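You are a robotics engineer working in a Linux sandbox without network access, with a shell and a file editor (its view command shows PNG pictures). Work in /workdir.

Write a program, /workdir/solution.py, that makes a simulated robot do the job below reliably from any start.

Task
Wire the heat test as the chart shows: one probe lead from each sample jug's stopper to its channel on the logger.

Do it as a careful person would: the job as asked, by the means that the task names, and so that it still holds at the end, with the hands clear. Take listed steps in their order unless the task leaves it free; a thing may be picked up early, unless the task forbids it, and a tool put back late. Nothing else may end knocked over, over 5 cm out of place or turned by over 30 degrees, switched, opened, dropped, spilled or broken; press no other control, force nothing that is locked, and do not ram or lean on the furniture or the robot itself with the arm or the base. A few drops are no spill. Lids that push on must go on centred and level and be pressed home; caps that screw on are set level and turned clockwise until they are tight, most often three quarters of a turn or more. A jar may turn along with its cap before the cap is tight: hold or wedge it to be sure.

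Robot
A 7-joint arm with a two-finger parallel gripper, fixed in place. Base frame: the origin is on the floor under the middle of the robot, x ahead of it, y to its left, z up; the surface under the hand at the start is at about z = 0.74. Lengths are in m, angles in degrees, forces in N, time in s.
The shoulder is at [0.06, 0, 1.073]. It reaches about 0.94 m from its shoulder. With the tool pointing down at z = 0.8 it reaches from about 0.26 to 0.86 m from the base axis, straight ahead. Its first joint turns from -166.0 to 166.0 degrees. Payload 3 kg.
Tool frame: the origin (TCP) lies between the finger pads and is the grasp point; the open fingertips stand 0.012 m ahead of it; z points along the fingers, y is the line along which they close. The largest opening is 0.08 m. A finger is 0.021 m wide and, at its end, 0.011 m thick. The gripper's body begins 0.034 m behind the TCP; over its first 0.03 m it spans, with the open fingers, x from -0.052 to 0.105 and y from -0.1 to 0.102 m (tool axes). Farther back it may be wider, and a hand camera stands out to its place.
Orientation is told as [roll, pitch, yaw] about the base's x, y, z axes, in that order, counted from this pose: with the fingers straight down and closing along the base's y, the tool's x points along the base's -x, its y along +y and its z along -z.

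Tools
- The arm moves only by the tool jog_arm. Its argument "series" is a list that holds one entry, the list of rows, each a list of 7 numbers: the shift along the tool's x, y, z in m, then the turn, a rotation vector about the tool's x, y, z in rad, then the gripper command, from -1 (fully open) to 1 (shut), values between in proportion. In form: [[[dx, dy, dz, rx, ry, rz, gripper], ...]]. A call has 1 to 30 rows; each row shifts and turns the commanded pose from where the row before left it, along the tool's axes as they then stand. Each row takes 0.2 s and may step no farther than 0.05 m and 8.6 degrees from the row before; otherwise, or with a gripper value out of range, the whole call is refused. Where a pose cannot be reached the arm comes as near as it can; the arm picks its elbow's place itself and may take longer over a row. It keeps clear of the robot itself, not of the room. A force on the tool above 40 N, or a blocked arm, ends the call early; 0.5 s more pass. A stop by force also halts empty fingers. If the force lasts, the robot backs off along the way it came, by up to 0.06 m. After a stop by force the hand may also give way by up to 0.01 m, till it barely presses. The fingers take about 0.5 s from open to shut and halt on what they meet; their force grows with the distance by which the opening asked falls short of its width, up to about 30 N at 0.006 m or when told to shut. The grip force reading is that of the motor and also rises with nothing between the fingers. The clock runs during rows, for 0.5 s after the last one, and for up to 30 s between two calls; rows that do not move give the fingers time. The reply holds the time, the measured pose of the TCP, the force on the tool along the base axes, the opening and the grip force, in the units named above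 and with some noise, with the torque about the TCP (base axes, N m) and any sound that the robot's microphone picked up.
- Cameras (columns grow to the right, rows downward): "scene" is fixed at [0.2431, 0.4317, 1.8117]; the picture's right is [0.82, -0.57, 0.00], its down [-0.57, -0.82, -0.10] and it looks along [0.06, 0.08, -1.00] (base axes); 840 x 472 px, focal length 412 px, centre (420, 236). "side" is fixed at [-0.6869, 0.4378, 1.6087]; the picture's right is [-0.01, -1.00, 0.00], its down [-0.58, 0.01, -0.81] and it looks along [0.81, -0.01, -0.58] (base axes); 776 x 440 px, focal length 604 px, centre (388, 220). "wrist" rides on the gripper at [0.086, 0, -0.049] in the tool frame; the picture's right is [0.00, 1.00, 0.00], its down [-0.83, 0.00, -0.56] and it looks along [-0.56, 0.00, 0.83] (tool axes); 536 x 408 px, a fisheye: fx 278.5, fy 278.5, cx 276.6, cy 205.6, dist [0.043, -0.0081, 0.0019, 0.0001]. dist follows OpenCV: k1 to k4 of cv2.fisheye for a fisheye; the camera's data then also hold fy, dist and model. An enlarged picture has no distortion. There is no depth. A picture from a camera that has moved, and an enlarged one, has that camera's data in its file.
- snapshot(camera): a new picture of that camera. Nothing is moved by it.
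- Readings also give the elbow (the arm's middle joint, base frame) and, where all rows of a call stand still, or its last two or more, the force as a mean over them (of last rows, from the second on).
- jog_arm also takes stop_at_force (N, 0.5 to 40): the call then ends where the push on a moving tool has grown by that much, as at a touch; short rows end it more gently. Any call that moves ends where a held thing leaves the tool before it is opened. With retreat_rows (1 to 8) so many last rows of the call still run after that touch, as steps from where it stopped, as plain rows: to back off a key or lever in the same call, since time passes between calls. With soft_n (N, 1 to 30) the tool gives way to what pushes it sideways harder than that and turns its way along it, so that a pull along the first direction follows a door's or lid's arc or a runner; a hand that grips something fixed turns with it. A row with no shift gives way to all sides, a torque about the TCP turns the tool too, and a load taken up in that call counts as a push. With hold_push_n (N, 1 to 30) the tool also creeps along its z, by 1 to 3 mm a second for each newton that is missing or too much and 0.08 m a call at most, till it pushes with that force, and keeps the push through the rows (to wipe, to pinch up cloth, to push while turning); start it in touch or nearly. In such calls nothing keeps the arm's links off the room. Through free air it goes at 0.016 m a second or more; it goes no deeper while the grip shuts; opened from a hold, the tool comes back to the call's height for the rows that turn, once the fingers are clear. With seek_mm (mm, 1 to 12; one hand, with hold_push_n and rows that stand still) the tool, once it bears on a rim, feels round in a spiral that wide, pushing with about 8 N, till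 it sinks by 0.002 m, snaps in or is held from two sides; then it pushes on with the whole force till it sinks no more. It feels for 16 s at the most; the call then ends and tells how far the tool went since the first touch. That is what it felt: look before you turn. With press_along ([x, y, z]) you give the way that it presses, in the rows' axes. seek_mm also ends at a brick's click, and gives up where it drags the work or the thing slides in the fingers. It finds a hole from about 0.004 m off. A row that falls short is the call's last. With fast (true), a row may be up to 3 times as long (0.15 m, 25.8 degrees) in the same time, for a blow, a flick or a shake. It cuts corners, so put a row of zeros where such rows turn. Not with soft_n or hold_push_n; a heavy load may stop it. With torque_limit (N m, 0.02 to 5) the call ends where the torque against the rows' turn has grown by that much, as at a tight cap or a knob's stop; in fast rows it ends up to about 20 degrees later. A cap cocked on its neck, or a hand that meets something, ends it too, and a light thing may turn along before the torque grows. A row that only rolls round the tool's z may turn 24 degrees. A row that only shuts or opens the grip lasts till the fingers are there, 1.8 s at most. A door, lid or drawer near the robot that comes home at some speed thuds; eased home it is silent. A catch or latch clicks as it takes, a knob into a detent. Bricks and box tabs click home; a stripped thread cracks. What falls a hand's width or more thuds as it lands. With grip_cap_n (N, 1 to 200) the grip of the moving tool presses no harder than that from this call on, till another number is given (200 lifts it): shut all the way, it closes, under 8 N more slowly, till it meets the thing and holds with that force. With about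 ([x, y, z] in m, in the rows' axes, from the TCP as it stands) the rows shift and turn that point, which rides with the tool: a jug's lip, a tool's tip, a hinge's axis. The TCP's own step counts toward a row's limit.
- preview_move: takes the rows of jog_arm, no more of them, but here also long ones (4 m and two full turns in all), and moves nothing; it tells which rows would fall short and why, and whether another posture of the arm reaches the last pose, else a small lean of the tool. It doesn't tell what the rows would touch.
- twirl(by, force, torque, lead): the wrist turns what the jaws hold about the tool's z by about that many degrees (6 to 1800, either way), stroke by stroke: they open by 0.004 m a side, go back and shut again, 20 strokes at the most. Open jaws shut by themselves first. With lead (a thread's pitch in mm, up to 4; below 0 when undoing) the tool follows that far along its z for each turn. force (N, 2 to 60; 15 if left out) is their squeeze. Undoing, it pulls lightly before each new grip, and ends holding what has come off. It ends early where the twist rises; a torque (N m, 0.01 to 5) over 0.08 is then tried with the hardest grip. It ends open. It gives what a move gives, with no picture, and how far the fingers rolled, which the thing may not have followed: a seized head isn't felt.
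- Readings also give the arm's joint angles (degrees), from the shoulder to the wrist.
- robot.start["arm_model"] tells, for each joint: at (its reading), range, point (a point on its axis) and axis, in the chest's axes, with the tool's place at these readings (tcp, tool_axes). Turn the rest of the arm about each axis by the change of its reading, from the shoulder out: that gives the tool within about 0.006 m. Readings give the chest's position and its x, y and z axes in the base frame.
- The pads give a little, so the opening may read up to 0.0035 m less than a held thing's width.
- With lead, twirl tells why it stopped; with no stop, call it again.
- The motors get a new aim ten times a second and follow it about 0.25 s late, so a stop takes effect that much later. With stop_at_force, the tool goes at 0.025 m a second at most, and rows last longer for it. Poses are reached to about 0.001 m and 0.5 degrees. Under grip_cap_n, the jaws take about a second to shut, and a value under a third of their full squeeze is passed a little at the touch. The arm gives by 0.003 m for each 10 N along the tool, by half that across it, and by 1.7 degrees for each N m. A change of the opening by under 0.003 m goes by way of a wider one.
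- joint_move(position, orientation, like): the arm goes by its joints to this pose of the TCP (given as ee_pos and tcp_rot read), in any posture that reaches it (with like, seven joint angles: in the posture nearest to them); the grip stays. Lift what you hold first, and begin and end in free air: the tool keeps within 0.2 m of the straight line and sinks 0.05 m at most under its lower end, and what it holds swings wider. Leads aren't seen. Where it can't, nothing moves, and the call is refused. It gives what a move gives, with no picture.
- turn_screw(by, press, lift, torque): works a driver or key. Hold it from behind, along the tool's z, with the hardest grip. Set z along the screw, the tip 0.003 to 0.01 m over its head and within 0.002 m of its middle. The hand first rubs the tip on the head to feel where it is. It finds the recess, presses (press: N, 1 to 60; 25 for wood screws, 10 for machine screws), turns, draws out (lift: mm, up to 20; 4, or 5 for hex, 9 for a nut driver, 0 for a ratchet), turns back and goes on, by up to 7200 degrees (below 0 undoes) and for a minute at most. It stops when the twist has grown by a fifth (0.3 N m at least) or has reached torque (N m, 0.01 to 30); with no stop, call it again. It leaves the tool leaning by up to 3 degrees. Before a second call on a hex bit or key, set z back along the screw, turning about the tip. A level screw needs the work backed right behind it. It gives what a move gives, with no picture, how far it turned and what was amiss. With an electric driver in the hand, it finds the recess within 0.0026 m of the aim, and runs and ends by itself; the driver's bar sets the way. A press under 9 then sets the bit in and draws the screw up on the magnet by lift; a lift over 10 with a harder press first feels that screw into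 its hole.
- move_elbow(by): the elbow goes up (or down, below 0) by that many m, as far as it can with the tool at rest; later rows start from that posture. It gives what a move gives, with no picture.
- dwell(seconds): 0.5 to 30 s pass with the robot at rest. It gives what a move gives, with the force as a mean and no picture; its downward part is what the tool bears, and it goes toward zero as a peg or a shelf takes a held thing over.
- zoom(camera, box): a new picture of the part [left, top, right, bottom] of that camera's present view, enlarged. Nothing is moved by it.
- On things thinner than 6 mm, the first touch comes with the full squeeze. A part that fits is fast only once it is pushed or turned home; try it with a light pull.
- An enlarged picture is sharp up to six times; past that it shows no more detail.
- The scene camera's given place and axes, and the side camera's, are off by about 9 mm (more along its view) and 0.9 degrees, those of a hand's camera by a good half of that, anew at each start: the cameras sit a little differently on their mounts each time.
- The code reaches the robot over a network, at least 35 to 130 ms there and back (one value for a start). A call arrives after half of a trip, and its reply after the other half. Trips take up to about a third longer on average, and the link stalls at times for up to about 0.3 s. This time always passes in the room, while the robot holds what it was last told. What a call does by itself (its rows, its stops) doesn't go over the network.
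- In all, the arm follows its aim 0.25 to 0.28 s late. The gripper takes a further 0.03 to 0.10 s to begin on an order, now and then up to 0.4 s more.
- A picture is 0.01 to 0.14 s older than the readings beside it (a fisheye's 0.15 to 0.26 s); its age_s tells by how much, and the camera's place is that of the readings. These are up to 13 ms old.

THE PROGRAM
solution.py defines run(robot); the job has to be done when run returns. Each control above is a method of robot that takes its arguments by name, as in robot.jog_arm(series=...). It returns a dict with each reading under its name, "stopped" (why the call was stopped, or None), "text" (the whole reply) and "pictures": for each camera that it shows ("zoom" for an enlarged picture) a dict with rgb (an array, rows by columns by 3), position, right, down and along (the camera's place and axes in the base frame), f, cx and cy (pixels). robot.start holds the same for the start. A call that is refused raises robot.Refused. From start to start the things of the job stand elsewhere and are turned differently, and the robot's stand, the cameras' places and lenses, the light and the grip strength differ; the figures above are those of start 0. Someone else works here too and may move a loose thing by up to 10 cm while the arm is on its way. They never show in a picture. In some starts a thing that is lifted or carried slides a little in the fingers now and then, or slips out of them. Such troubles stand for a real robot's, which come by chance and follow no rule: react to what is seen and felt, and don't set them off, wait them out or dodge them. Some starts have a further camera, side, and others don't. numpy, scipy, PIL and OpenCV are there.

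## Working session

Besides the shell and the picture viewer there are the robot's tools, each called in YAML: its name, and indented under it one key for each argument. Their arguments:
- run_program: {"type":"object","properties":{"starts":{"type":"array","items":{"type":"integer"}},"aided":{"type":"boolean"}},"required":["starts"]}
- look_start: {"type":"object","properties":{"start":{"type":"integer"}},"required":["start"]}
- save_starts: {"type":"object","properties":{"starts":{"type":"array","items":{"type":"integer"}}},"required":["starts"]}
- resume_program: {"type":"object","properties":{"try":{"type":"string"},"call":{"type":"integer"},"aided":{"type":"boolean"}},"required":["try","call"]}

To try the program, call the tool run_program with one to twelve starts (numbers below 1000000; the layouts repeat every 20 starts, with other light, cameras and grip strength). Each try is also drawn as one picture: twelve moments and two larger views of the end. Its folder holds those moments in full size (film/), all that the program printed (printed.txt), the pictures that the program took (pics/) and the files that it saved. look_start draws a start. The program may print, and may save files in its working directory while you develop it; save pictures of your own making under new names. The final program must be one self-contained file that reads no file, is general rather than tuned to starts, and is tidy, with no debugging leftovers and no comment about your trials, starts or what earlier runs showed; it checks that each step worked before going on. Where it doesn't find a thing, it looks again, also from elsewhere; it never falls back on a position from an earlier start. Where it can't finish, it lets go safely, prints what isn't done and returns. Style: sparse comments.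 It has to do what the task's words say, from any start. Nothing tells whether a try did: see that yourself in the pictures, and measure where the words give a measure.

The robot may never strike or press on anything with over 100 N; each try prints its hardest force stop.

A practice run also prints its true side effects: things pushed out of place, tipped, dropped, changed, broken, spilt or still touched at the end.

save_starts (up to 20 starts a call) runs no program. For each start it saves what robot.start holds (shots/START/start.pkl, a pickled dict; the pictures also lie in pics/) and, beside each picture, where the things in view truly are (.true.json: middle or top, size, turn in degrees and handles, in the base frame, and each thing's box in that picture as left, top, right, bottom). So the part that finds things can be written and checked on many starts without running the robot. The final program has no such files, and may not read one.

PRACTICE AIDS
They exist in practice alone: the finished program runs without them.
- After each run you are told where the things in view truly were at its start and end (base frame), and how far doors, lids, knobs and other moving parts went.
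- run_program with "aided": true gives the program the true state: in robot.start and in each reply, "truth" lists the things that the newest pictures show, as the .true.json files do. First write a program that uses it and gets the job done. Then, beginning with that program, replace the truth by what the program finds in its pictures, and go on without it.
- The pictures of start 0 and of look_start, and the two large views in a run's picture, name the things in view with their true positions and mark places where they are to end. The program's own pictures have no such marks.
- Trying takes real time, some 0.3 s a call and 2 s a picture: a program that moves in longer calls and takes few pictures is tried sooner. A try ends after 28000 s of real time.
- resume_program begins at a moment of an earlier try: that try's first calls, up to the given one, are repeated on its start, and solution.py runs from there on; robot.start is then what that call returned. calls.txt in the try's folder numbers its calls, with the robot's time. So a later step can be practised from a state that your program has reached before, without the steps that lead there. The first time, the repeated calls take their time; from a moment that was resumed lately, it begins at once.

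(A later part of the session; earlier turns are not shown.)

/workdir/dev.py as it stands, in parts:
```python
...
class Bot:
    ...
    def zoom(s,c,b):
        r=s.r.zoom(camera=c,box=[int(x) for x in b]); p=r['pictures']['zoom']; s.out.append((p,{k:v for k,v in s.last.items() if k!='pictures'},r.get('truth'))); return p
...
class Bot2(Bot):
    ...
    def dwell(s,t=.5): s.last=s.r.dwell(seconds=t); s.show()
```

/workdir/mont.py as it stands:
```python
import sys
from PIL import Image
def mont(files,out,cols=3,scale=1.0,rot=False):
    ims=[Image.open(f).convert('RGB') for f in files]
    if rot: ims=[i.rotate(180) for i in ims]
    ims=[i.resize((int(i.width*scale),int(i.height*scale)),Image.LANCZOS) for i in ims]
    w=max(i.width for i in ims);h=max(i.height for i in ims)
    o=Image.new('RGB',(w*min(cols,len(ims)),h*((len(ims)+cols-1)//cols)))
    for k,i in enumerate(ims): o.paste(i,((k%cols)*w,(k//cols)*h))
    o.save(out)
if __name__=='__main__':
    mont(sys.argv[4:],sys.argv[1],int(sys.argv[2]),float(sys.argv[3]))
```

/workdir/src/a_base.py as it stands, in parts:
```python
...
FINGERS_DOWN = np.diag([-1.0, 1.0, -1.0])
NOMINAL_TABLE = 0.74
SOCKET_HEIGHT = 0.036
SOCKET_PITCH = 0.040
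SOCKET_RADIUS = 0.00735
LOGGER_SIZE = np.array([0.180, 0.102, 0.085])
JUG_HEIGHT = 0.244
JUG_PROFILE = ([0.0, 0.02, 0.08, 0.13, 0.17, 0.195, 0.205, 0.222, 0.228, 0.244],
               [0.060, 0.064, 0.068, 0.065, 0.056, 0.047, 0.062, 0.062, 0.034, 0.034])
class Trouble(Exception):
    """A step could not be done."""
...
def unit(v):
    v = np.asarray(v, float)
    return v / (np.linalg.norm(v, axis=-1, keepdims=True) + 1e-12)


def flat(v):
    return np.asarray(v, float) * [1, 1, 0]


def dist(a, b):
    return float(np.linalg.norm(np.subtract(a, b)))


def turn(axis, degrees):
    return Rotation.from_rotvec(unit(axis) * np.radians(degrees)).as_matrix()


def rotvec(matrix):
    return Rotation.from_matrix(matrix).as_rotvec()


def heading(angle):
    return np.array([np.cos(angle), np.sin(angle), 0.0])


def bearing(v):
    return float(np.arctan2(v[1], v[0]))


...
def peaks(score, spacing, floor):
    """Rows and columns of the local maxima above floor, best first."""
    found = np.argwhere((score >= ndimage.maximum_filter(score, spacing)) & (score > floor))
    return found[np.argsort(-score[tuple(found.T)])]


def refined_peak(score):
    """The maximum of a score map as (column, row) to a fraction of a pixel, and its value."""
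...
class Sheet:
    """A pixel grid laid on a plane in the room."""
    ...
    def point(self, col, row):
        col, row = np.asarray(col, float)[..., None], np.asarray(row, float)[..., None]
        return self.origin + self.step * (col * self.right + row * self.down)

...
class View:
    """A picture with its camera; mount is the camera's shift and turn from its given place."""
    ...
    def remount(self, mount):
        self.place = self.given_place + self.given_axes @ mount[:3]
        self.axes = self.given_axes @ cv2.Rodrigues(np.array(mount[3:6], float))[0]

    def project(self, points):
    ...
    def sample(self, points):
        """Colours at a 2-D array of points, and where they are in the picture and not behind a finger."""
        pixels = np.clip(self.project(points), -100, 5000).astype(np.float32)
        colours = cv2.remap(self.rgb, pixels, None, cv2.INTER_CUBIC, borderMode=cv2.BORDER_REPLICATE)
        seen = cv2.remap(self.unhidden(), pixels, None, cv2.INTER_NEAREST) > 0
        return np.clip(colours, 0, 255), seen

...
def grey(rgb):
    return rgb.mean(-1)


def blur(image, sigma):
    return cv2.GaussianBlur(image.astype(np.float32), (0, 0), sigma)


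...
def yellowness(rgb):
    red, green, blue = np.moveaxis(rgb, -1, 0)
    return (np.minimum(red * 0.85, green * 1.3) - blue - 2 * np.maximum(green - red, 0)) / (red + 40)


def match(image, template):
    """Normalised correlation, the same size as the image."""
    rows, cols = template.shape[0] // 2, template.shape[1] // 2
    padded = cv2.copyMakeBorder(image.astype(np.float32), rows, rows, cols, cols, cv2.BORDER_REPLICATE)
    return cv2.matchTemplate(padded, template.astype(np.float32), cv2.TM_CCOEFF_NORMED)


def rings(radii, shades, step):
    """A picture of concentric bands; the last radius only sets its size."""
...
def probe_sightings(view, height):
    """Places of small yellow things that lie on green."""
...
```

```bash
cd /workdir && cat > src/b_arm.py <<'E'


# ---------------------------------------------------------------- the room and the arm

@dataclass
class Jug:
    hole: np.ndarray
    colour: np.ndarray = None
    channel: int = None
    wired: bool = False


@dataclass
class Room:
    """What the arm has to keep clear of. Till the jugs are found, all below their tops counts as taken."""
    table: float = NOMINAL_TABLE
    logger: np.ndarray = None
    back: np.ndarray = None
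    jugs: list = field(default_factory=list)

    @property
    def right(self):
        return np.cross(self.back, Z)

    def at(self, right, back, up):
        return flat(self.logger) + right * self.right + back * self.back + (self.table + up) * Z

    def local(self, points):
        return (points - self.at(0, 0, 0)) @ np.column_stack([self.right, self.back, Z])

    def socket(self, index):
        return self.at((index - 1.5) * SOCKET_PITCH, 0, SOCKET_HEIGHT)

    def gap(self, points):
        """Distance from the things on and around the bench; the bench top itself is left out."""
        if not self.jugs:
            return points[..., 2] - self.table - JUG_HEIGHT
        local = self.local(points)
        right, back, up = np.moveaxis(local, -1, 0)
        outside = np.abs(local - [0, LOGGER_SIZE[1] / 2, 0]) - LOGGER_SIZE * [0.5, 0.5, 1]
        gap = np.linalg.norm(np.maximum(outside, 0), axis=-1) + np.minimum(outside.max(-1), 0)
        gap = np.minimum(gap, np.maximum(0.19 - back, up - 0.5))
        span = max(0.34, *(abs(self.local(jug.hole)[0]) for jug in self.jugs))
        gap = np.minimum(gap, span + 0.19 - np.abs(right))
        girth = np.interp(up, *JUG_PROFILE)
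        for jug in self.jugs:
            radial = np.linalg.norm(points[..., :2] - jug.hole[:2], axis=-1)
            above = up - JUG_HEIGHT
            gap = np.minimum(gap, np.where(above > 0, np.hypot(np.maximum(radial - 0.05, 0), above), radial - girth))
            if jug.wired:
                gap = np.minimum(gap, np.hypot(radial, np.maximum(np.abs(above) - 0.06, 0)) - 0.008)
        return gap


def box_points(x, y, z, step=0.014):
    grid = np.array(list(itertools.product(
        *(np.linspace(a, b, int(np.ceil((b - a) / step)) + 1) for a, b in (x, y, z)))))
    return grid[(np.isclose(grid, [x[0], y[0], z[0]]) | np.isclose(grid, [x[1], y[1], z[1]])).sum(1) >= 2]


HAND = np.vstack([
    box_points((-0.020, 0.020), (-0.102, 0.102), (-0.100, -0.034)),
    box_points((-0.020, 0.020), (-0.102, 0.102), (-0.078, -0.056)),
    box_points((-0.032, 0.032), (-0.050, 0.050), (-0.112, -0.065), 0.025),
    box_points((-0.052, -0.029), (-0.016, 0.016), (-0.082, -0.046), 0.02),
    box_points((0.074, 0.106), (-0.013, 0.013), (-0.084, -0.052), 0.02),
    box_points((-0.030, 0.030), (-0.090, -0.040), (-0.137, -0.112), 0.03),
])


def finger_points(opening):
    tips = box_points((-0.0105, 0.0105), (opening / 2, opening / 2 + 0.012), (-0.008, 0.012), 0.03)
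    roots = box_points((-0.0105, 0.0105), (opening / 2, opening / 2 + 0.026), (-0.034, -0.030), 0.03)
    return np.vstack([tips, roots, tips * [1, -1, 1], roots * [1, -1, 1]])


class Arm:
    """Kinematics for many postures at once."""

    def __init__(self, start):
        model = start["arm_model"]
        chest, chest_axes = np.array(start["chest position"]), np.array(start["chest axes"])
        self.zero = np.radians(model["at"])
        self.low, self.high = np.radians(model["range"]).T
        self.points = chest + np.array(model["point"]) @ chest_axes
        self.axes = unit(np.array(model["axis"]) @ chest_axes)
        self.tcp = chest + np.array(model["tcp"]) @ chest_axes
        self.tool = Rotation.from_matrix((np.array(model["tool_axes"]) @ chest_axes).T).as_matrix()
        self.skews = [np.cross(np.eye(3), axis) for axis in self.axes]

    def chain(self, q):
        """Tool places and axes, and each joint's point and axis."""
        angles = (np.atleast_2d(q) - self.zero)[..., None, None]
        frame, shift = np.eye(3) * np.ones((len(angles), 1, 1)), 0.0
        points, axes = [], []
        for i, skew in enumerate(self.skews):
            points.append(frame @ self.points[i] + shift)
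            axes.append(frame @ self.axes[i])
            frame = frame @ (np.eye(3) + np.sin(angles[:, i]) * skew + (1 - np.cos(angles[:, i])) * (skew @ skew))
            shift = points[-1] - frame @ self.points[i]
        return frame @ self.tcp + shift, frame @ self.tool, np.stack(points, 1), np.stack(axes, 1)

    def solve(self, place, axes, q, rounds=25):
        """Postures near q that put the tool at the pose, and which of them do."""
        q = np.atleast_2d(q).copy()
        for _ in range(rounds):
            tcp, tool, points, joint_axes = self.chain(q)
            error = np.hstack([place - tcp, 0.3 * rotvec(axes @ tool.transpose(0, 2, 1))])
            if np.abs(error).max() < 1e-5:
                break
            columns = np.concatenate([np.cross(joint_axes, tcp[:, None] - points), 0.3 * joint_axes], 2)
            normal = columns.transpose(0, 2, 1) @ columns + 2e-5 * np.eye(6)
            step = (columns @ np.linalg.solve(normal, error[..., None]))[..., 0]
            q = np.clip(q + step / np.maximum(np.abs(step).max(1, keepdims=True) / 0.5, 1), self.low, self.high)
        return q, np.abs(error).max(1) < 4e-4

    def link_gap(self, q, room):
        tcp, tool, points, axes = self.chain(q)
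        wrist, fore, pivot, roll = points[:, 5], axes[:, 4], axes[:, 5], tool[:, :, 2]
        flange = tcp - 0.207 * roll
        balls = [(wrist, 0.054), (wrist + 0.07 * pivot, 0.055), (wrist - 0.07 * fore + 0.09 * pivot, 0.042),
                 (wrist - 0.13 * fore + 0.08 * pivot, 0.042), (wrist - 0.19 * fore + 0.04 * pivot, 0.055),
                 (wrist - 0.25 * fore, 0.06), (wrist - 0.32 * fore, 0.065), (points[:, 3], 0.09),
                 (flange - 0.04 * roll, 0.052), (flange + 0.01 * roll, 0.052), (flange + 0.06 * roll, 0.047),
                 ((wrist + flange) / 2, 0.052)]
        centres, radii = np.stack([centre for centre, _ in balls], 1), [radius for _, radius in balls]
        return (np.minimum(room.gap(centres), centres[..., 2] - room.table) - radii).min(1)

    def postures(self, place, axes, room, near):
        """Postures for a pose, best first, with their costs: away from the joints' ends and the room."""
        random = np.random.default_rng(0)
        swing = random.uniform(-65, 65, 160)
        seeds = np.radians(np.column_stack([
            np.degrees(bearing(place)) - swing, random.uniform(-10, 50, 160), swing, np.full(160, 120.0),
            random.uniform(-155, 155, 160), random.uniform(-10, 80, 160), random.uniform(-190, 110, 160)]))
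        q, reached = self.solve(place, axes, np.vstack([near, near + random.normal(0, 0.25, (30, 7)), seeds]))
        q = q[reached]
        if not len(q):
            return q, np.zeros(0)
        margin = np.degrees(np.minimum(q - self.low, self.high - q))
        gap = self.link_gap(q, room)
        cost = ((np.maximum(20 - margin, 0) / 8) ** 2).sum(1) + (np.maximum(0.06 - gap, 0) / 0.016) ** 2
        cost += (q[:, 2] / 0.9) ** 2 + 0.25 * ((q - near) ** 2).sum(1)
        order = [i for i in np.argsort(cost) if gap[i] > 0.008 and margin[i].min() > 3]
        return q[order], cost[order]


class Hand:
    """Moves the robot and takes its pictures."""

    def __init__(self, robot, room):
        self.robot, self.room, self.arm = robot, room, Arm(robot.start)
        self.reading = robot.start
        self.aim = self.pose()
        self.opening = 0.08
        self.load = np.zeros((0, 3))
        self.mount = np.zeros(6)
        self.wrist = robot.start["pictures"].get("wrist") or robot.snapshot(camera="wrist")["pictures"]["wrist"]
        view, (place, axes) = View(self.wrist), self.aim
        self.eye_place, self.eye_axes = axes.T @ (view.place - place), axes.T @ view.axes

    def pose(self):
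        axes = Rotation.from_euler("xyz", self.reading["tcp_rot"], degrees=True).as_matrix() @ FINGERS_DOWN
        return np.array(self.reading["ee_pos"], float), axes

    def joints(self):
        return np.radians(self.reading["joint angles"])

    def note(self, reading, aim):
        self.reading = reading
        astray = reading["stopped"] or dist(self.pose()[0], aim[0]) > 0.008
        self.aim = self.pose() if astray else aim
        return reading

    def rest(self, seconds=0.5):
        """Waits, and gives the mean force on the tool."""
        self.reading = self.robot.dwell(seconds=seconds)
        return np.array(self.reading.get("mean force", self.reading["ft_force"]), float)

    def jog(self, rows, aim, **options):
        grip = float(np.clip(1 - self.opening / 0.04, -1, 1))
        rows = [[*map(float, row), grip] for row in rows]
        return self.note(self.robot.jog_arm(series=[rows], **options), aim)

    def grip(self, opening, **options):
        self.opening = opening
        self.jog([np.zeros(6)] * 2, self.aim, **options)
        return self.reading["grip_width"]

    def line(self, place, axes=None, step=0.03, **options):
        """Goes straight to a pose; tells whether the move was stopped."""
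        start, start_axes = self.aim
        axes = start_axes if axes is None else axes
        spin = rotvec(start_axes.T @ axes)
        count = int(max(dist(place, start) / step, np.linalg.norm(spin) / 0.12)) + 1
        frames = start_axes @ Rotation.from_rotvec(np.outer(np.arange(count + 1) / count, spin)).as_matrix()
        rows = [np.r_[frame.T @ (place - start), spin] / count for frame in frames[:-1]]
        for first in range(0, count, 30):
            last = min(first + 30, count)
            if self.jog(rows[first:last], (start + (place - start) * last / count, frames[last]), **options)["stopped"]:
                return True
        return False

    def shift(self, by, **options):
        return self.line(self.aim[0] + by, **options)

    def hand_gap(self, places, axes, opening=None):
        """Least distance of the hand and its load from the room's things, and from the bench top."""
        body = np.vstack([HAND, finger_points(self.opening if opening is None else opening), self.load])
        points = np.reshape(places, (-1, 1, 3)) + body @ np.reshape(axes, (-1, 3, 3)).transpose(0, 2, 1)
        return self.room.gap(points).min(1), points[..., 2].min(1) - self.room.table

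    def route_cost(self, stops):
        """The length of a way through postures, or infinity where it isn't clear."""
        q = np.vstack([np.linspace(a, b, int(np.abs(b - a).max() / 0.07) + 3) for a, b in zip(stops, stops[1:])])
        places, axes = self.arm.chain(q)[:2]
        gap = np.minimum.reduce([*self.hand_gap(places, axes), self.arm.link_gap(q, self.room)])
        gone = np.r_[0, np.cumsum(np.linalg.norm(np.diff(places, axis=0), axis=1))]
        wanted = np.minimum(0.03, np.minimum(gap[0] + 0.1 * gone, gap[-1] + 0.1 * (gone[-1] - gone)) - 0.004)
        if (gap < wanted).any():
            return np.inf
        turned = np.linalg.norm(rotvec(axes[:-1].transpose(0, 2, 1) @ axes[1:]), axis=1).sum()
        return 4 * gone[-1] + turned * (2.0 if len(self.load) else 0.3)

    def routes(self, start, goal):
        yield [start, goal]
        toward_robot = -heading(bearing(self.aim[0])) if self.room.back is None else -self.room.back
        for up, near in ((0.06, 0.02), (0.03, 0.08), (0.12, 0.06), (0.22, 0.05), (0.12, 0.14), (0.32, 0.08)):
            detours = []
            for q in (start, (start + goal) / 2, goal):
                place, axes = self.arm.chain(q)[:2]
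                moved, reached = self.arm.solve(place[0] + up * Z + near * toward_robot, axes[0], q)
                detours.append(moved[0] if reached[0] else q)
            for chosen in ((1,), (0,), (2,), (0, 2), (0, 1, 2)):
                yield [start, *(detours[i] for i in chosen), goal]

    def plan(self, place, axes, then=None):
        """Postures to go through to a pose; the last also suits going on straight to the place then."""
        start = self.joints()
        goals, costs = self.arm.postures(place if then is None else then, axes, self.room, start)
        best, best_cost, tried = None, np.inf, []
        for goal, cost in zip(goals, costs):
            if cost > best_cost or len(tried) == 8:
                break
            if any(np.abs(goal - other).max() < 0.3 for other in tried):
                continue
            tried.append(goal)
            goal, reached = self.arm.solve(place, axes, goal)
            if not reached[0] or self.arm.link_gap(goal, self.room)[0] < 0.008:
                continue
            for stops in self.routes(start, goal[0]):
                total = cost + self.route_cost(stops)
                if total < best_cost:
                    best, best_cost = stops, total
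                if np.isfinite(total):
                    break
        return best

    def travel(self, place, axes, then=None):
        """Goes to a pose through free air."""
        stops = self.plan(place, axes, then)
        if stops is None:
            raise Trouble("no clear way for the arm")
        for a, b in zip(stops, stops[1:]):
            for q in np.linspace(a, b, int(np.abs(b - a).max() / 0.9) + 2)[1:]:
                places, frames = self.arm.chain(q)[:2]
                if np.allclose(q, stops[-1]):
                    places, frames = [place], [axes]
                self.swing(places[0], frames[0], q)
        if dist(self.pose()[0], place) > 0.008:
            raise Trouble("the arm fell short")

    def swing(self, place, axes, q):
        angles = Rotation.from_matrix(axes @ FINGERS_DOWN).as_euler("xyz", degrees=True)
        try:
            self.note(self.robot.joint_move(position=place.tolist(), orientation=angles.tolist(),
                                            like=np.degrees(q).tolist()), (place, axes))
        except self.robot.Refused:
            self.line(place, axes)
        if self.reading["stopped"]:
            raise Trouble(f"the arm was stopped: {self.reading['stopped']}")

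    def gaze(self, target, distance, pitch, yaw, roll=0.0):
        """The tool pose from which the wrist camera looks at a point."""
        ahead = heading(yaw)
        along = ahead * np.cos(np.radians(pitch)) - Z * np.sin(np.radians(pitch))
        right = turn(along, roll) @ np.cross(Z, ahead)
        axes = np.column_stack([right, np.cross(along, right), along]) @ self.eye_axes.T
        return target - distance * along - axes @ self.eye_place, axes

    def look_from(self, *gaze):
        place, axes = self.gaze(*gaze)
        if min(gap[0] for gap in self.hand_gap(place, axes)) < 0.025:
            raise Trouble("no room to look from there")
        self.travel(place, axes)
        self.rest()

    def picture(self, target=None, radius=None):
        """The wrist camera's whole view, or the part round a point, enlarged."""
        if target is None:
            picture = self.robot.snapshot(camera="wrist")["pictures"]["wrist"]
        else:
            place, axes = self.pose()
            view = View(self.wrist)
            view.given_place, view.given_axes = place + axes @ self.eye_place, axes @ self.eye_axes
            view.remount(self.mount)
            size = np.array(view.rgb.shape[1::-1])
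            half = np.clip(view.focal[0] * np.arctan(radius / dist(target, view.place)), 20, size.min() // 2)
            middle = np.clip(view.project(target), half, size - half)
            box = [int(edge) for edge in np.r_[middle - half, middle + half]]
            picture = self.robot.zoom(camera="wrist", box=box)["pictures"]["zoom"]
        return View(picture, self.mount, self.pose(), self.reading["grip_width"])
E
cat > src/c_see.py <<'E'


# ---------------------------------------------------------------- finding the logger and the jugs

def socket_picture(step):
    return rings((0.002, 0.003, SOCKET_RADIUS, 0.0105), (0.25, 0.55, 0.35, 1.0), step)


def locate_logger(view, around, table):
    """The middle of a row of four sockets and the way into them, or None."""
    back = unit(flat(around - view.place))
    sheet = Sheet(flat(around) + (table + SOCKET_HEIGHT) * Z, np.cross(back, Z), -back, 0.6, 0.45, 0.001)
    colours, seen = view.sample(sheet.points())
    shade = grey(colours)
    score = match(shade, socket_picture(sheet.step)) * seen * (blur(shade, 2) < 0.9 * blur(shade, 9))
    near_best = ndimage.maximum_filter(score, 3)
    best, best_score = None, 0.6
    for a, b in itertools.permutations(peaks(score, 9, 0.5)[:60], 2):
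        if a[1] < b[1] and abs(dist(a, b) * sheet.step - 3 * SOCKET_PITCH) < 0.008:
            values = near_best[tuple(np.rint(np.linspace(a, b, 4)).astype(int).T)]
            if values.mean() > best_score and values.min() > 0.45:
                best, best_score = (sheet.point(a[1], a[0]), sheet.point(b[1], b[0])), values.mean()
    return best and ((best[0] + best[1]) / 2, np.cross(Z, unit(best[1] - best[0])))


def socket_pixels(view, room, slack):
    """Where each socket is in the picture, looked for within slack of where it should be."""
    sheet = Sheet(room.logger, room.right, -Z, 0.15 + 2 * slack, 0.03 + 2 * slack, 0.00025)
    colours, seen = view.sample(sheet.points())
    template = socket_picture(sheet.step)
    score = match(grey(colours), template) * ndimage.minimum_filter(seen, len(template))
    expected = np.rint([sheet.pixel(room.socket(i)) for i in range(4)]).astype(int)

    def window(pixel, half):
        return score[pixel[1] - half:pixel[1] + half + 1, pixel[0] - half:pixel[0] + half + 1]

    wide, narrow = int(slack / sheet.step), 14
    offset = np.rint(refined_peak(sum(window(pixel, wide) for pixel in expected))[0] - wide).astype(int)
    found = []
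    for i, pixel in enumerate(expected + offset):
        place, value = refined_peak(window(pixel, narrow))
        if value > 0.7:
            found.append((i, view.project(sheet.point(*(pixel + place - narrow)))))
    return found


def adjust(sightings, room):
    """Fits the logger's place and the camera's mount to sightings of the sockets; gives the mount and the miss."""
    def misses(x):
        room.logger, room.back, room.table = x[6:9].copy(), heading(x[9]), x[8] - SOCKET_HEIGHT
        errors = [x[:3] / 0.005, x[3:6] / 0.008, [(room.table - NOMINAL_TABLE) / 0.01]]
        for view, found in sightings:
            view.remount(x[:6])
            for i, pixel in found:
                socket = room.socket(i)
                errors.append((view.project(socket) - pixel) / view.focal * dist(socket, view.place) / 0.0002)
        return np.concatenate(errors)

    start = np.r_[np.zeros(6), room.logger, bearing(room.back)]
    fit = least_squares(misses, start, loss="soft_l1", f_scale=2.0, x_scale=0.01)
    return fit.x[:6], 0.0002 * float(np.sqrt(np.mean(misses(fit.x)[7:] ** 2)))


def stopper_picture(step):
    return rings((0.0024, 0.0045, 0.009, 0.015), (0.25, 0.85, 0.15, 1.0), step)


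def locate_stoppers(view, around, room, width, depth, step=0.001):
    """The holes in the stoppers near a point, the clearest first."""
    sheet = Sheet(flat(around) + (room.table + JUG_HEIGHT) * Z, room.right, -room.back, width, depth, step)
    colours, seen = view.sample(sheet.points())
    score = match(colours[..., 2], stopper_picture(step)) * seen
    gold = yellowness(colours)
    rows, cols = np.indices(sheet.shape)
    holes = []
    for row, col in peaks(score, int(0.04 / step), 0.55)[:12]:
        radius = np.hypot(rows - row, cols - col) * step
        ring, top = (radius > 0.0055) & (radius < 0.008), (radius > 0.012) & (radius < 0.026)
        if (np.median(gold[ring]) > np.median(gold[top]) + 0.1 and min(row, col) > 0
                and np.median(colours[ring][:, 2]) < 0.85 * np.percentile(colours[top][:, 2], 25)):
            holes.append(sheet.point(*(refined_peak(score[row - 1:row + 2, col - 1:col + 2])[0] + [col - 1, row - 1])))
    return holes


def jug_colour(view, jug, table):
    facing = bearing(view.place - jug.hole)
    points = [[flat(jug.hole) + np.interp(up, *JUG_PROFILE) * heading(facing + angle) + (table + up) * Z
               for angle in np.linspace(-0.6, 0.6, 12)] for up in np.linspace(0.07, 0.17, 12)]
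    colours, seen = view.sample(np.array(points))
    return np.median(colours[seen], axis=0) if seen.mean() > 0.4 else None
E
cat > src/z_survey.py <<'E'


def run(robot):
    import pickle, time
    np.set_printoptions(precision=4,suppress=True,linewidth=160)
    room = Room(); hand = Hand(robot, room); out={}
    def keep(k,v):
        out[k]=v; return v
    try:
        sight=[p for pic in robot.start["pictures"].values() for p in probe_sightings(View(pic), room.table)]
        middle=np.median(sight,axis=0); yaw=bearing(middle)
        target=middle+0.15*heading(yaw)+0.036*Z
        hand.grip(0.08)
        hand.look_from(target,0.5,52,yaw)
        keep('over',hand.picture())
        v=keep('overz',hand.picture(target,0.26))
        room.logger,room.back=locate_logger(v,target,room.table)
        print('logger',room.logger,np.degrees(bearing(room.back)))
        yaw=bearing(room.back)
        sightings=[(v,socket_pixels(v,room,0.01))]
        hand.look_from(room.at(0,0.03,JUG_HEIGHT),0.33,58,yaw)
        v=keep('jugs',hand.picture())
        holes=locate_stoppers(v,room.at(0,0.04,0),room,1.0,0.3)
        print(room.local(np.array(holes)))
        room.jugs=[Jug(h) for h in holes]
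        hand.look_from(room.at(0,0.25,0.28),0.45,32,yaw)
        keep('chart',hand.picture()); keep('chartz',hand.picture(room.at(0,0.25,0.28),0.28))
        for i,(d,pitch,dy,roll) in enumerate([(0.33,40,0,0),(0.22,55,-35,15),(0.25,35,-30,-10),(0.19,50,0,0),(0.25,35,30,10),(0.22,55,35,-15)]):
            try: hand.look_from(room.logger,d,pitch,yaw+np.radians(dy),roll)
            except Trouble as e: print(i,e); continue
            v=keep(f'cal{i}',hand.picture(room.logger,0.095))
            f=socket_pixels(v,room,0.015 if i<2 else 0.006)
            sightings.append((v,f)); hand.mount,miss=adjust(sightings,room)
            print(i,len(f),hand.mount*1000,round(miss*1000,2),room.logger,np.degrees(bearing(room.back)).round(2))
        for u in (-0.3,0,0.3):
            t=room.at(u,-0.14,0)
            hand.look_from(t,0.40,82,yaw)
            keep(f'top{u}',hand.picture()); keep(f'topz{u}',hand.picture(t,0.22))
    finally:
        for v in out.values(): v.rgb=v.rgb.astype(np.uint8)
        pickle.dump({'views':{k:v.__dict__ for k,v in out.items()},'mount':hand.mount,'room':(room.table,room.logger,room.back,[j.hole for j in room.jugs]),'start':{k:v for k,v in robot.start.items() if k!='pictures'}},open('survey.pkl','wb'))
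E
cat src/a_base.py src/b_arm.py src/c_see.py src/z_survey.py > solution.py
```

```text
(no output)
```

run_program:
  starts: [0,7]

```text
start 0: the program ran to its end; ended at 50 s after 50 calls; force stops 0; side effects: none; picture: runs/011_start0/film.png
truly, at the start (base frame, m): probe lead middle [0.082, 0.586, 0.743]; temperature probe middle [0.221, 0.435, 0.746], turned 49.0 degrees; jack plug middle [0.239, 0.486, 0.746], turned 49.0 degrees; probe lead middle [0.07, 0.678, 0.743]; temperature probe middle [0.236, 0.57, 0.746], turned 51.0 degrees; jack plug middle [0.251, 0.622, 0.746], turned 76.0 degrees; probe lead middle [0.432, 0.225, 0.743]; temperature probe middle [0.255, 0.34, 0.746], turned 52.0 degrees; jack plug middle [0.313, 0.36, 0.746], turned 44.0 degrees; probe lead middle [0.481, 0.247, 0.743]; temperature probe middle [0.378, 0.426, 0.746], turned -157.0 degrees; jack plug middle [0.433, 0.424, 0.746], turned -157.0 degrees; sample jug middle [0.711, 0.349, 0.862], turned -129.0 degrees; sample jug middle [0.594, 0.459, 0.862], turned -135.0 degrees
truly, at the end (base frame, m): probe lead middle [0.082, 0.586, 0.743]; temperature probe middle [0.221, 0.435, 0.746], turned 49.0 degrees; jack plug middle [0.239, 0.486, 0.746], turned 49.0 degrees; probe lead middle [0.07, 0.678, 0.743]; temperature probe middle [0.236, 0.57, 0.746], turned 51.0 degrees; jack plug middle [0.251, 0.622, 0.746], turned 76.0 degrees; probe lead middle [0.432, 0.225, 0.743]; temperature probe middle [0.255, 0.34, 0.746], turned 52.0 degrees; jack plug middle [0.313, 0.36, 0.746], turned 44.0 degrees; probe lead middle [0.481, 0.247, 0.743]; temperature probe middle [0.378, 0.426, 0.746], turned -157.0 degrees; jack plug middle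 [0.433, 0.424, 0.746], turned -157.0 degrees; sample jug middle [0.711, 0.349, 0.862], turned -129.0 degrees; sample jug middle [0.594, 0.459, 0.862], turned -135.0 degrees
logger [0.4234 0.5417 0.776 ] 45.41452592891881
[[-0.1831  0.045   0.244 ]
 [-0.35    0.0148  0.244 ]
 [ 0.3459  0.0519  0.244 ]
 [ 0.1795  0.0459  0.244 ]]
0 4 [-0.3082 -0.1282  0.6687  0.8641  0.8437  1.5151] 0.02 [0.42   0.5385 0.7795] 45.49
1 4 [-3.8832 -1.2943  3.2865  0.2247  0.1181  4.7438] 0.02 [0.4236 0.5368 0.777 ] 45.2
2 4 [-3.9634 -1.3524  3.1459 -0.2476  0.4557  6.3467] 0.02 [0.4235 0.5368 0.7773] 45.07
3 4 [-2.4968 -1.8313  4.5352 -1.7219 -2.3076  5.3998] 0.09 [0.424  0.5377 0.7765] 45.14
4 4 [-2.8998 -1.7656  4.2518 -1.5786 -1.7331  6.908 ] 0.12 [0.424  0.5375 0.7766] 45.03
5 4 [-2.8158 -2.0021  4.2569 -1.9135 -1.5352  7.2206] 0.12 [0.4239 0.5376 0.7764] 45.0

start 7: the program ran to its end; ended at 36 s after 38 calls; force stops 0; side effects: none; picture: runs/011_start7/film.png
truly, at the start (base frame, m): probe lead middle [0.043, 0.546, 0.742]; temperature probe middle [0.18, 0.394, 0.746], turned -132.0 degrees; jack plug middle [0.201, 0.445, 0.746], turned 80.0 degrees; probe lead middle [0.23, 0.514, 0.742]; temperature probe middle [0.31, 0.344, 0.746], turned -172.0 degrees; jack plug middle [0.358, 0.371, 0.746], turned 152.0 degrees; probe lead middle [0.482, 0.07, 0.742]; temperature probe middle [0.322, 0.197, 0.746], turned -138.0 degrees; jack plug middle [0.371, 0.221, 0.746], turned -143.0 degrees; probe lead middle [0.598, 0.164, 0.742]; temperature probe middle [0.428, 0.278, 0.746], turned -133.0 degrees; jack plug middle [0.476, 0.306, 0.746], turned -138.0 degrees; sample jug middle [0.632, 0.349, 0.862], turned -135.0 degrees; sample jug middle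 [0.377, 0.604, 0.862], turned -135.0 degrees; sample jug middle [0.74, 0.225, 0.862], turned -138.0 degrees
truly, at the end (base frame, m): probe lead middle [0.043, 0.546, 0.742]; temperature probe middle [0.18, 0.394, 0.746], turned -132.0 degrees; jack plug middle [0.201, 0.445, 0.746], turned 80.0 degrees; probe lead middle [0.23, 0.514, 0.742]; temperature probe middle [0.31, 0.344, 0.746], turned -172.0 degrees; jack plug middle [0.358, 0.371, 0.746], turned 152.0 degrees; probe lead middle [0.482, 0.07, 0.742]; temperature probe middle [0.322, 0.197, 0.746], turned -138.0 degrees; jack plug middle [0.371, 0.221, 0.746], turned -143.0 degrees; probe lead middle [0.598, 0.164, 0.742]; temperature probe middle [0.428, 0.278, 0.746], turned -133.0 degrees; jack plug middle [0.476, 0.306, 0.746], turned -138.0 degrees; sample jug middle [0.74, 0.225, 0.862], turned -138.0 degrees; sample jug middle [0.632, 0.349, 0.862], turned -135.0 degrees
logger [0.4553 0.4309 0.776 ] 44.884605123360565
[[ 0.1732  0.0458  0.244 ]
 [-0.1726  0.0453  0.244 ]
 [-0.3232  0.0477  0.244 ]
 [ 0.3297  0.0349  0.244 ]
 [ 0.3056 -0.0154  0.244 ]]
0 4 [  0.054   -0.3697  -5.3217 -10.5072   0.5098  -0.2454] 0.02 [0.4624 0.438  0.7724] 44.98
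1 no room to look from there
2 no room to look from there
3 4 [  0.0711   0.2609 -14.1583  -0.4466   1.5738   2.339 ] 0.07 [0.4559 0.4322 0.7759] 44.77
4 4 [ -5.0236   3.0338 -13.9935  -0.4913   1.4573   0.9298] 0.07 [0.4611 0.4301 0.7777] 44.87
5 no room to look from there
```

```bash
cd /workdir; ls runs/011_start7/pics/*.png; python mont.py v/a.png 4 0.9 $(ls runs/011_start7/pics/*.png | tail -n +4)
```

```text
runs/011_start7/pics/000_scene.png
runs/011_start7/pics/000_side.png
runs/011_start7/pics/000_wrist.png
runs/011_start7/pics/004_wrist.png
runs/011_start7/pics/005_zoom.png
runs/011_start7/pics/009_wrist.png
runs/011_start7/pics/012_wrist.png
runs/011_start7/pics/013_zoom.png
runs/011_start7/pics/017_zoom.png
runs/011_start7/pics/020_zoom.png
runs/011_start7/pics/028_zoom.png
runs/011_start7/pics/034_wrist.png
runs/011_start7/pics/035_zoom.png
runs/011_start7/pics/038_wrist.png
runs/011_start7/pics/039_zoom.png
runs/011_start7/pics/043_wrist.png
runs/011_start7/pics/044_zoom.png
```

View /workdir/v/a.png

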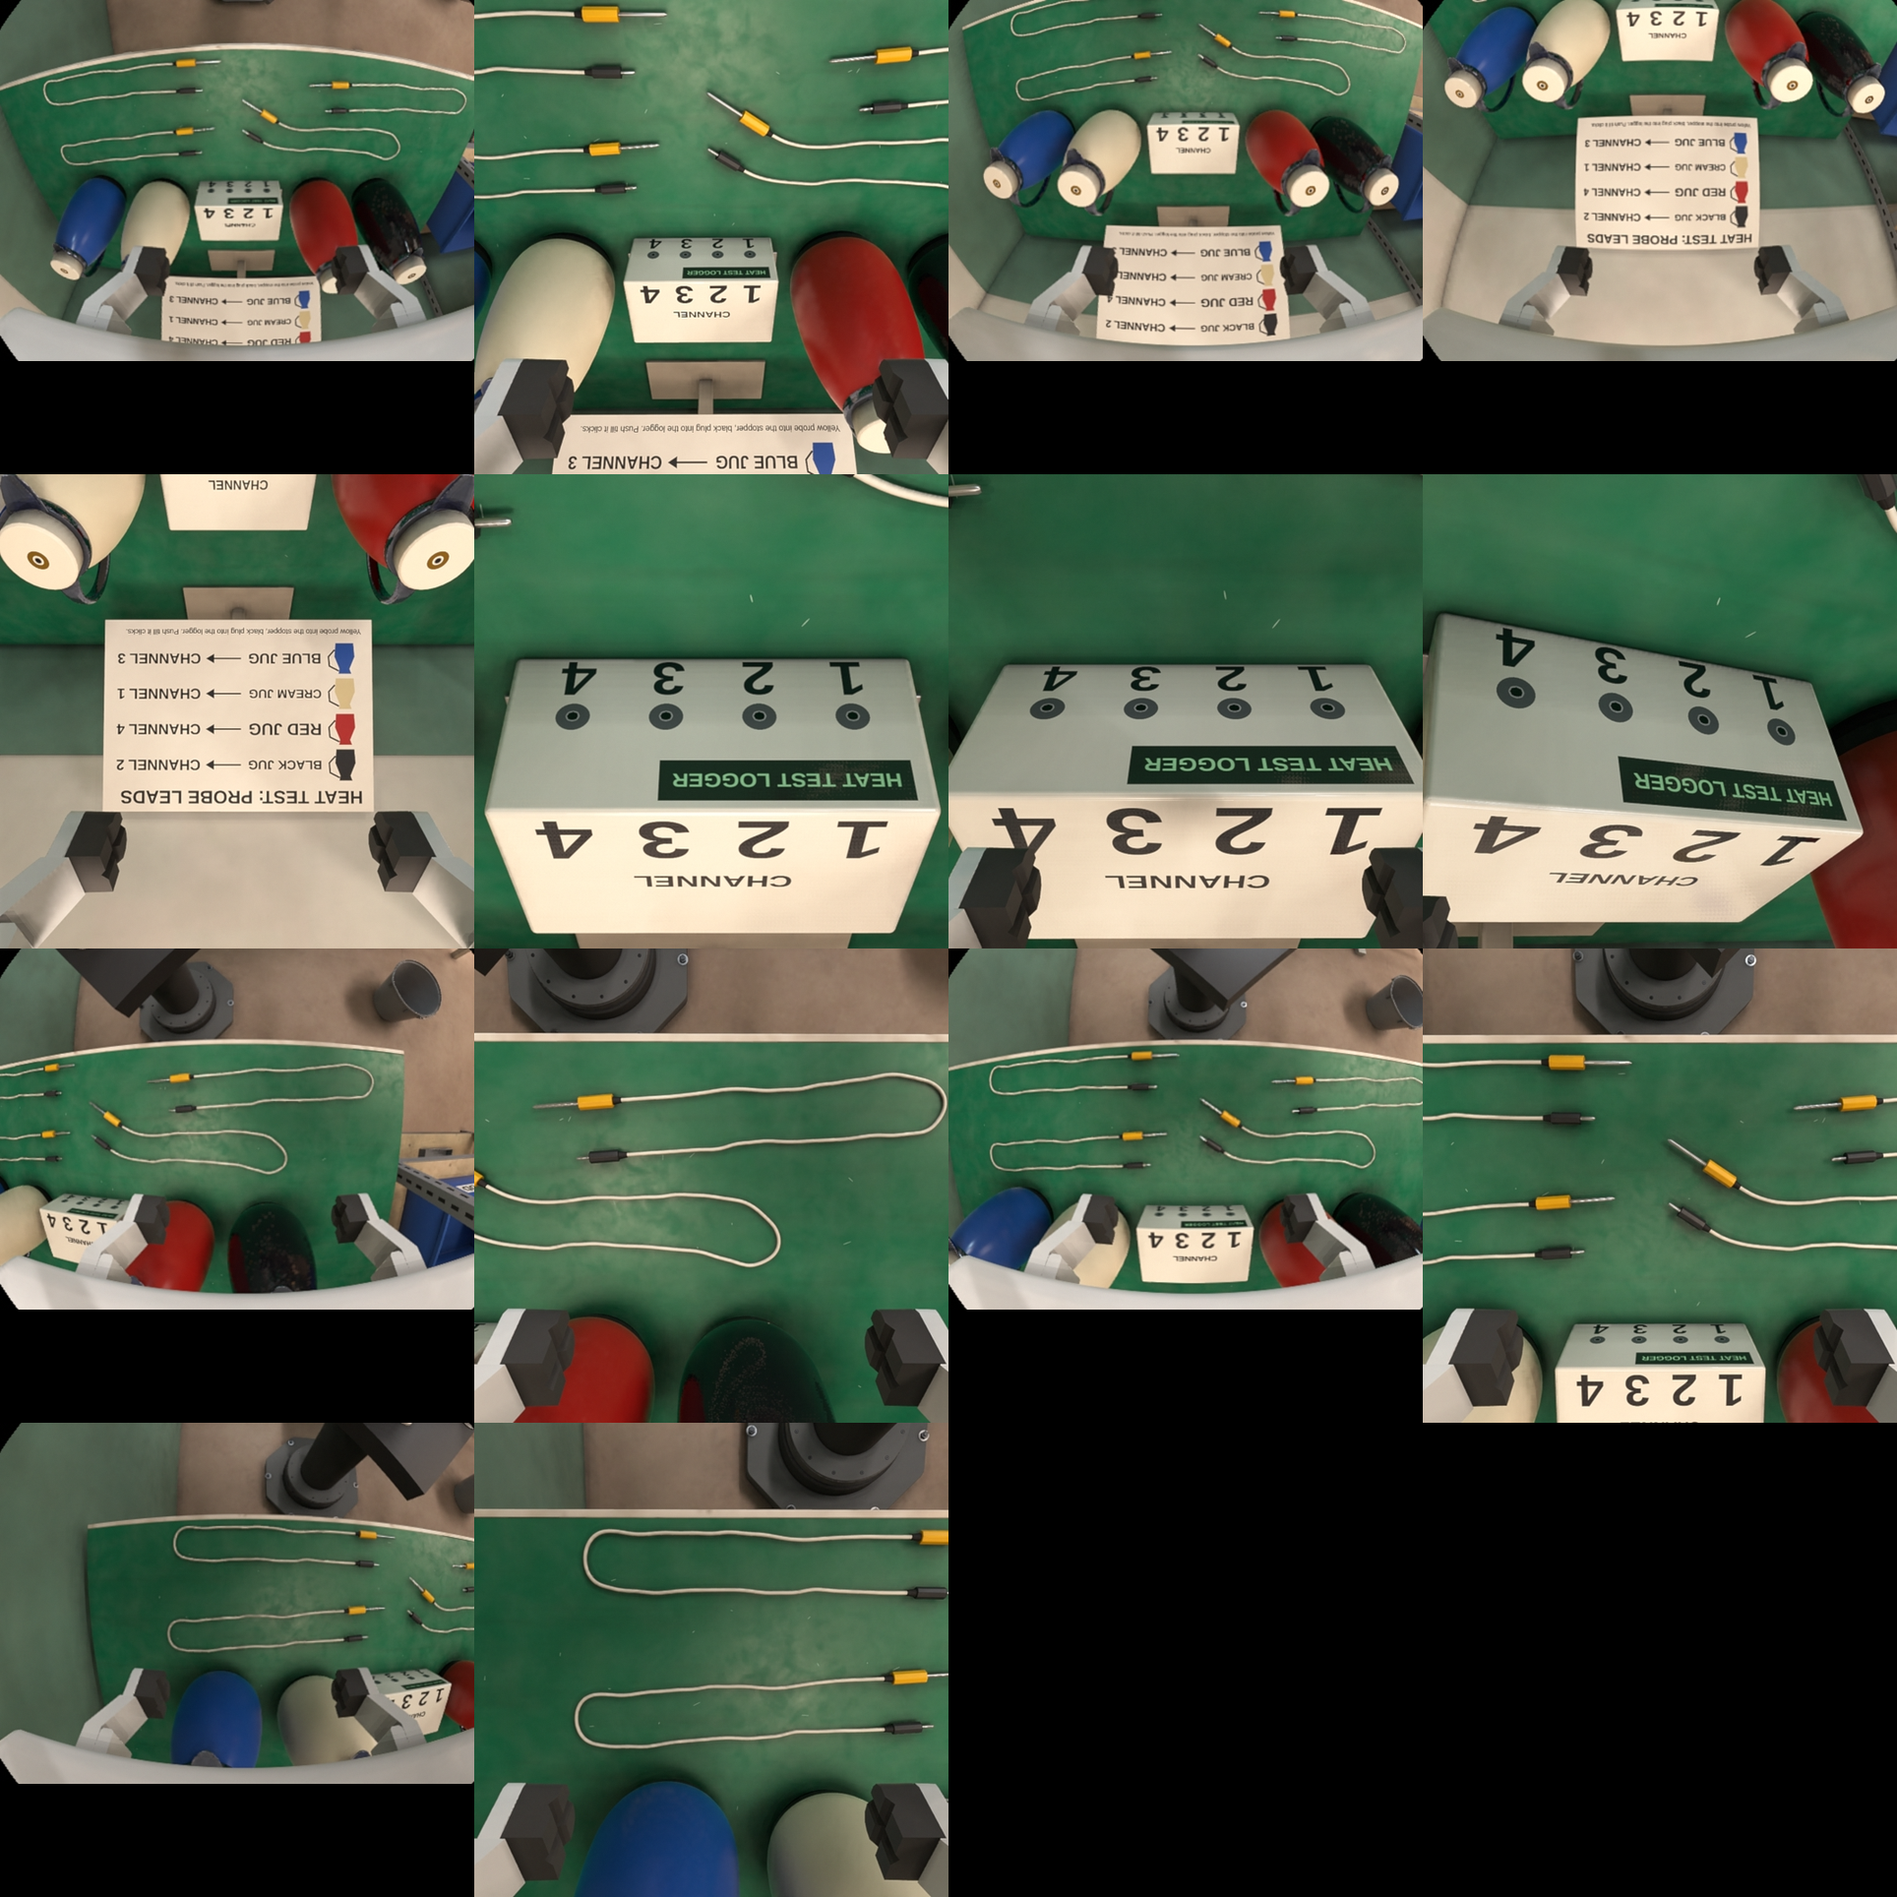

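```bash
cd /workdir && python - <<'E'
import re
p='src/c_see.py'; s=open(p).read()
s=s.replace("x[:3] / 0.005,","x[:3] / [0.005, 0.005, 0.01],")
s=s.replace("""        if (np.median(gold[ring]) > np.median(gold[top]) + 0.1 and min(row, col) > 0
                and np.median(colours[ring][:, 2]) < 0.85 * np.percentile(colours[top][:, 2], 25)):""","""        if (np.median(gold[ring]) > max(np.median(gold[top]), 0) + 0.1 and min(row, col) > 0
                and np.median(colours[ring][:, 2]) < 0.85 * np.percentile(colours[top][:, 2], 25)):""")
s=s.replace("peaks(score, int(0.04 / step), 0.55)","peaks(score, int(0.06 / step), 0.55)")
open(p,'w').write(s)
p='src/b_arm.py'; s=open(p).read()
s=s.replace('''    def look_from(self, *gaze):
        place, axes = self.gaze(*gaze)
        if min(gap[0] for gap in self.hand_gap(place, axes)) < 0.025:
            raise Trouble("no room to look from there")
        self.travel(place, axes)
        self.rest()
''','''    def look_from(self, target, distance, *angles):
        """Points the camera at a target, from farther off where there is no room; tells whether it could."""
        for extra in (0, 0.03, 0.06, 0.1, 0.15):
            place, axes = self.gaze(target, distance + extra, *angles)
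            if min(gap[0] for gap in self.hand_gap(place, axes)) > 0.03 and self.reach(place, axes):
                self.rest()
                return True
        return False
''')
s=s.replace('''    def travel(self, place, axes, then=None):
        """Goes to a pose through free air."""
        stops = self.plan(place, axes, then)
        if stops is None:
            raise Trouble("no clear way for the arm")
''','''    def reach(self, place, axes, then=None):
        """Goes to a pose through free air, if there is a way."""
        stops = self.plan(place, axes, then)
        if stops is None:
            return False
''').replace('''            raise Trouble("the arm fell short")
''','''            raise Trouble("the arm fell short")
        return True
''')
open(p,'w').write(s)
p='src/z_survey.py'; s=open(p).read()
s=s.replace("[(0.33,40,0,0),(0.22,55,-35,15),(0.25,35,-30,-10),(0.19,50,0,0),(0.25,35,30,10),(0.22,55,35,-15)]","[(0.33,40,0,0),(0.29,32,-30,0),(0.29,60,-30,30),(0.27,70,0,0),(0.29,60,30,-30),(0.29,32,30,0),(0.2,48,0,0)]")
s=s.replace("""            try: hand.look_from(room.logger,d,pitch,yaw+np.radians(dy),roll)
            except Trouble as e: print(i,e); continue""","""            if not hand.look_from(room.logger,d,pitch,yaw+np.radians(dy),roll): print(i,'no view'); continue""")
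s=s.replace("0.015 if i<2 else 0.006","0.02 if i<3 else 0.008")
s=s.replace("            print(i,len(f),hand","            if i==6 or len(f)<4: print(i,len(f),hand").replace("print(room.local(np.array(holes)))","print(room.local(np.array(holes))[:,:2].round(3).tolist())")
s=s.replace("(-0.3,0,0.3)","(-0.28,0,0.28)")
open(p,'w').write(s)
E
cat src/a_base.py src/b_arm.py src/c_see.py src/z_survey.py > solution.py
```

```text
(no output)
```

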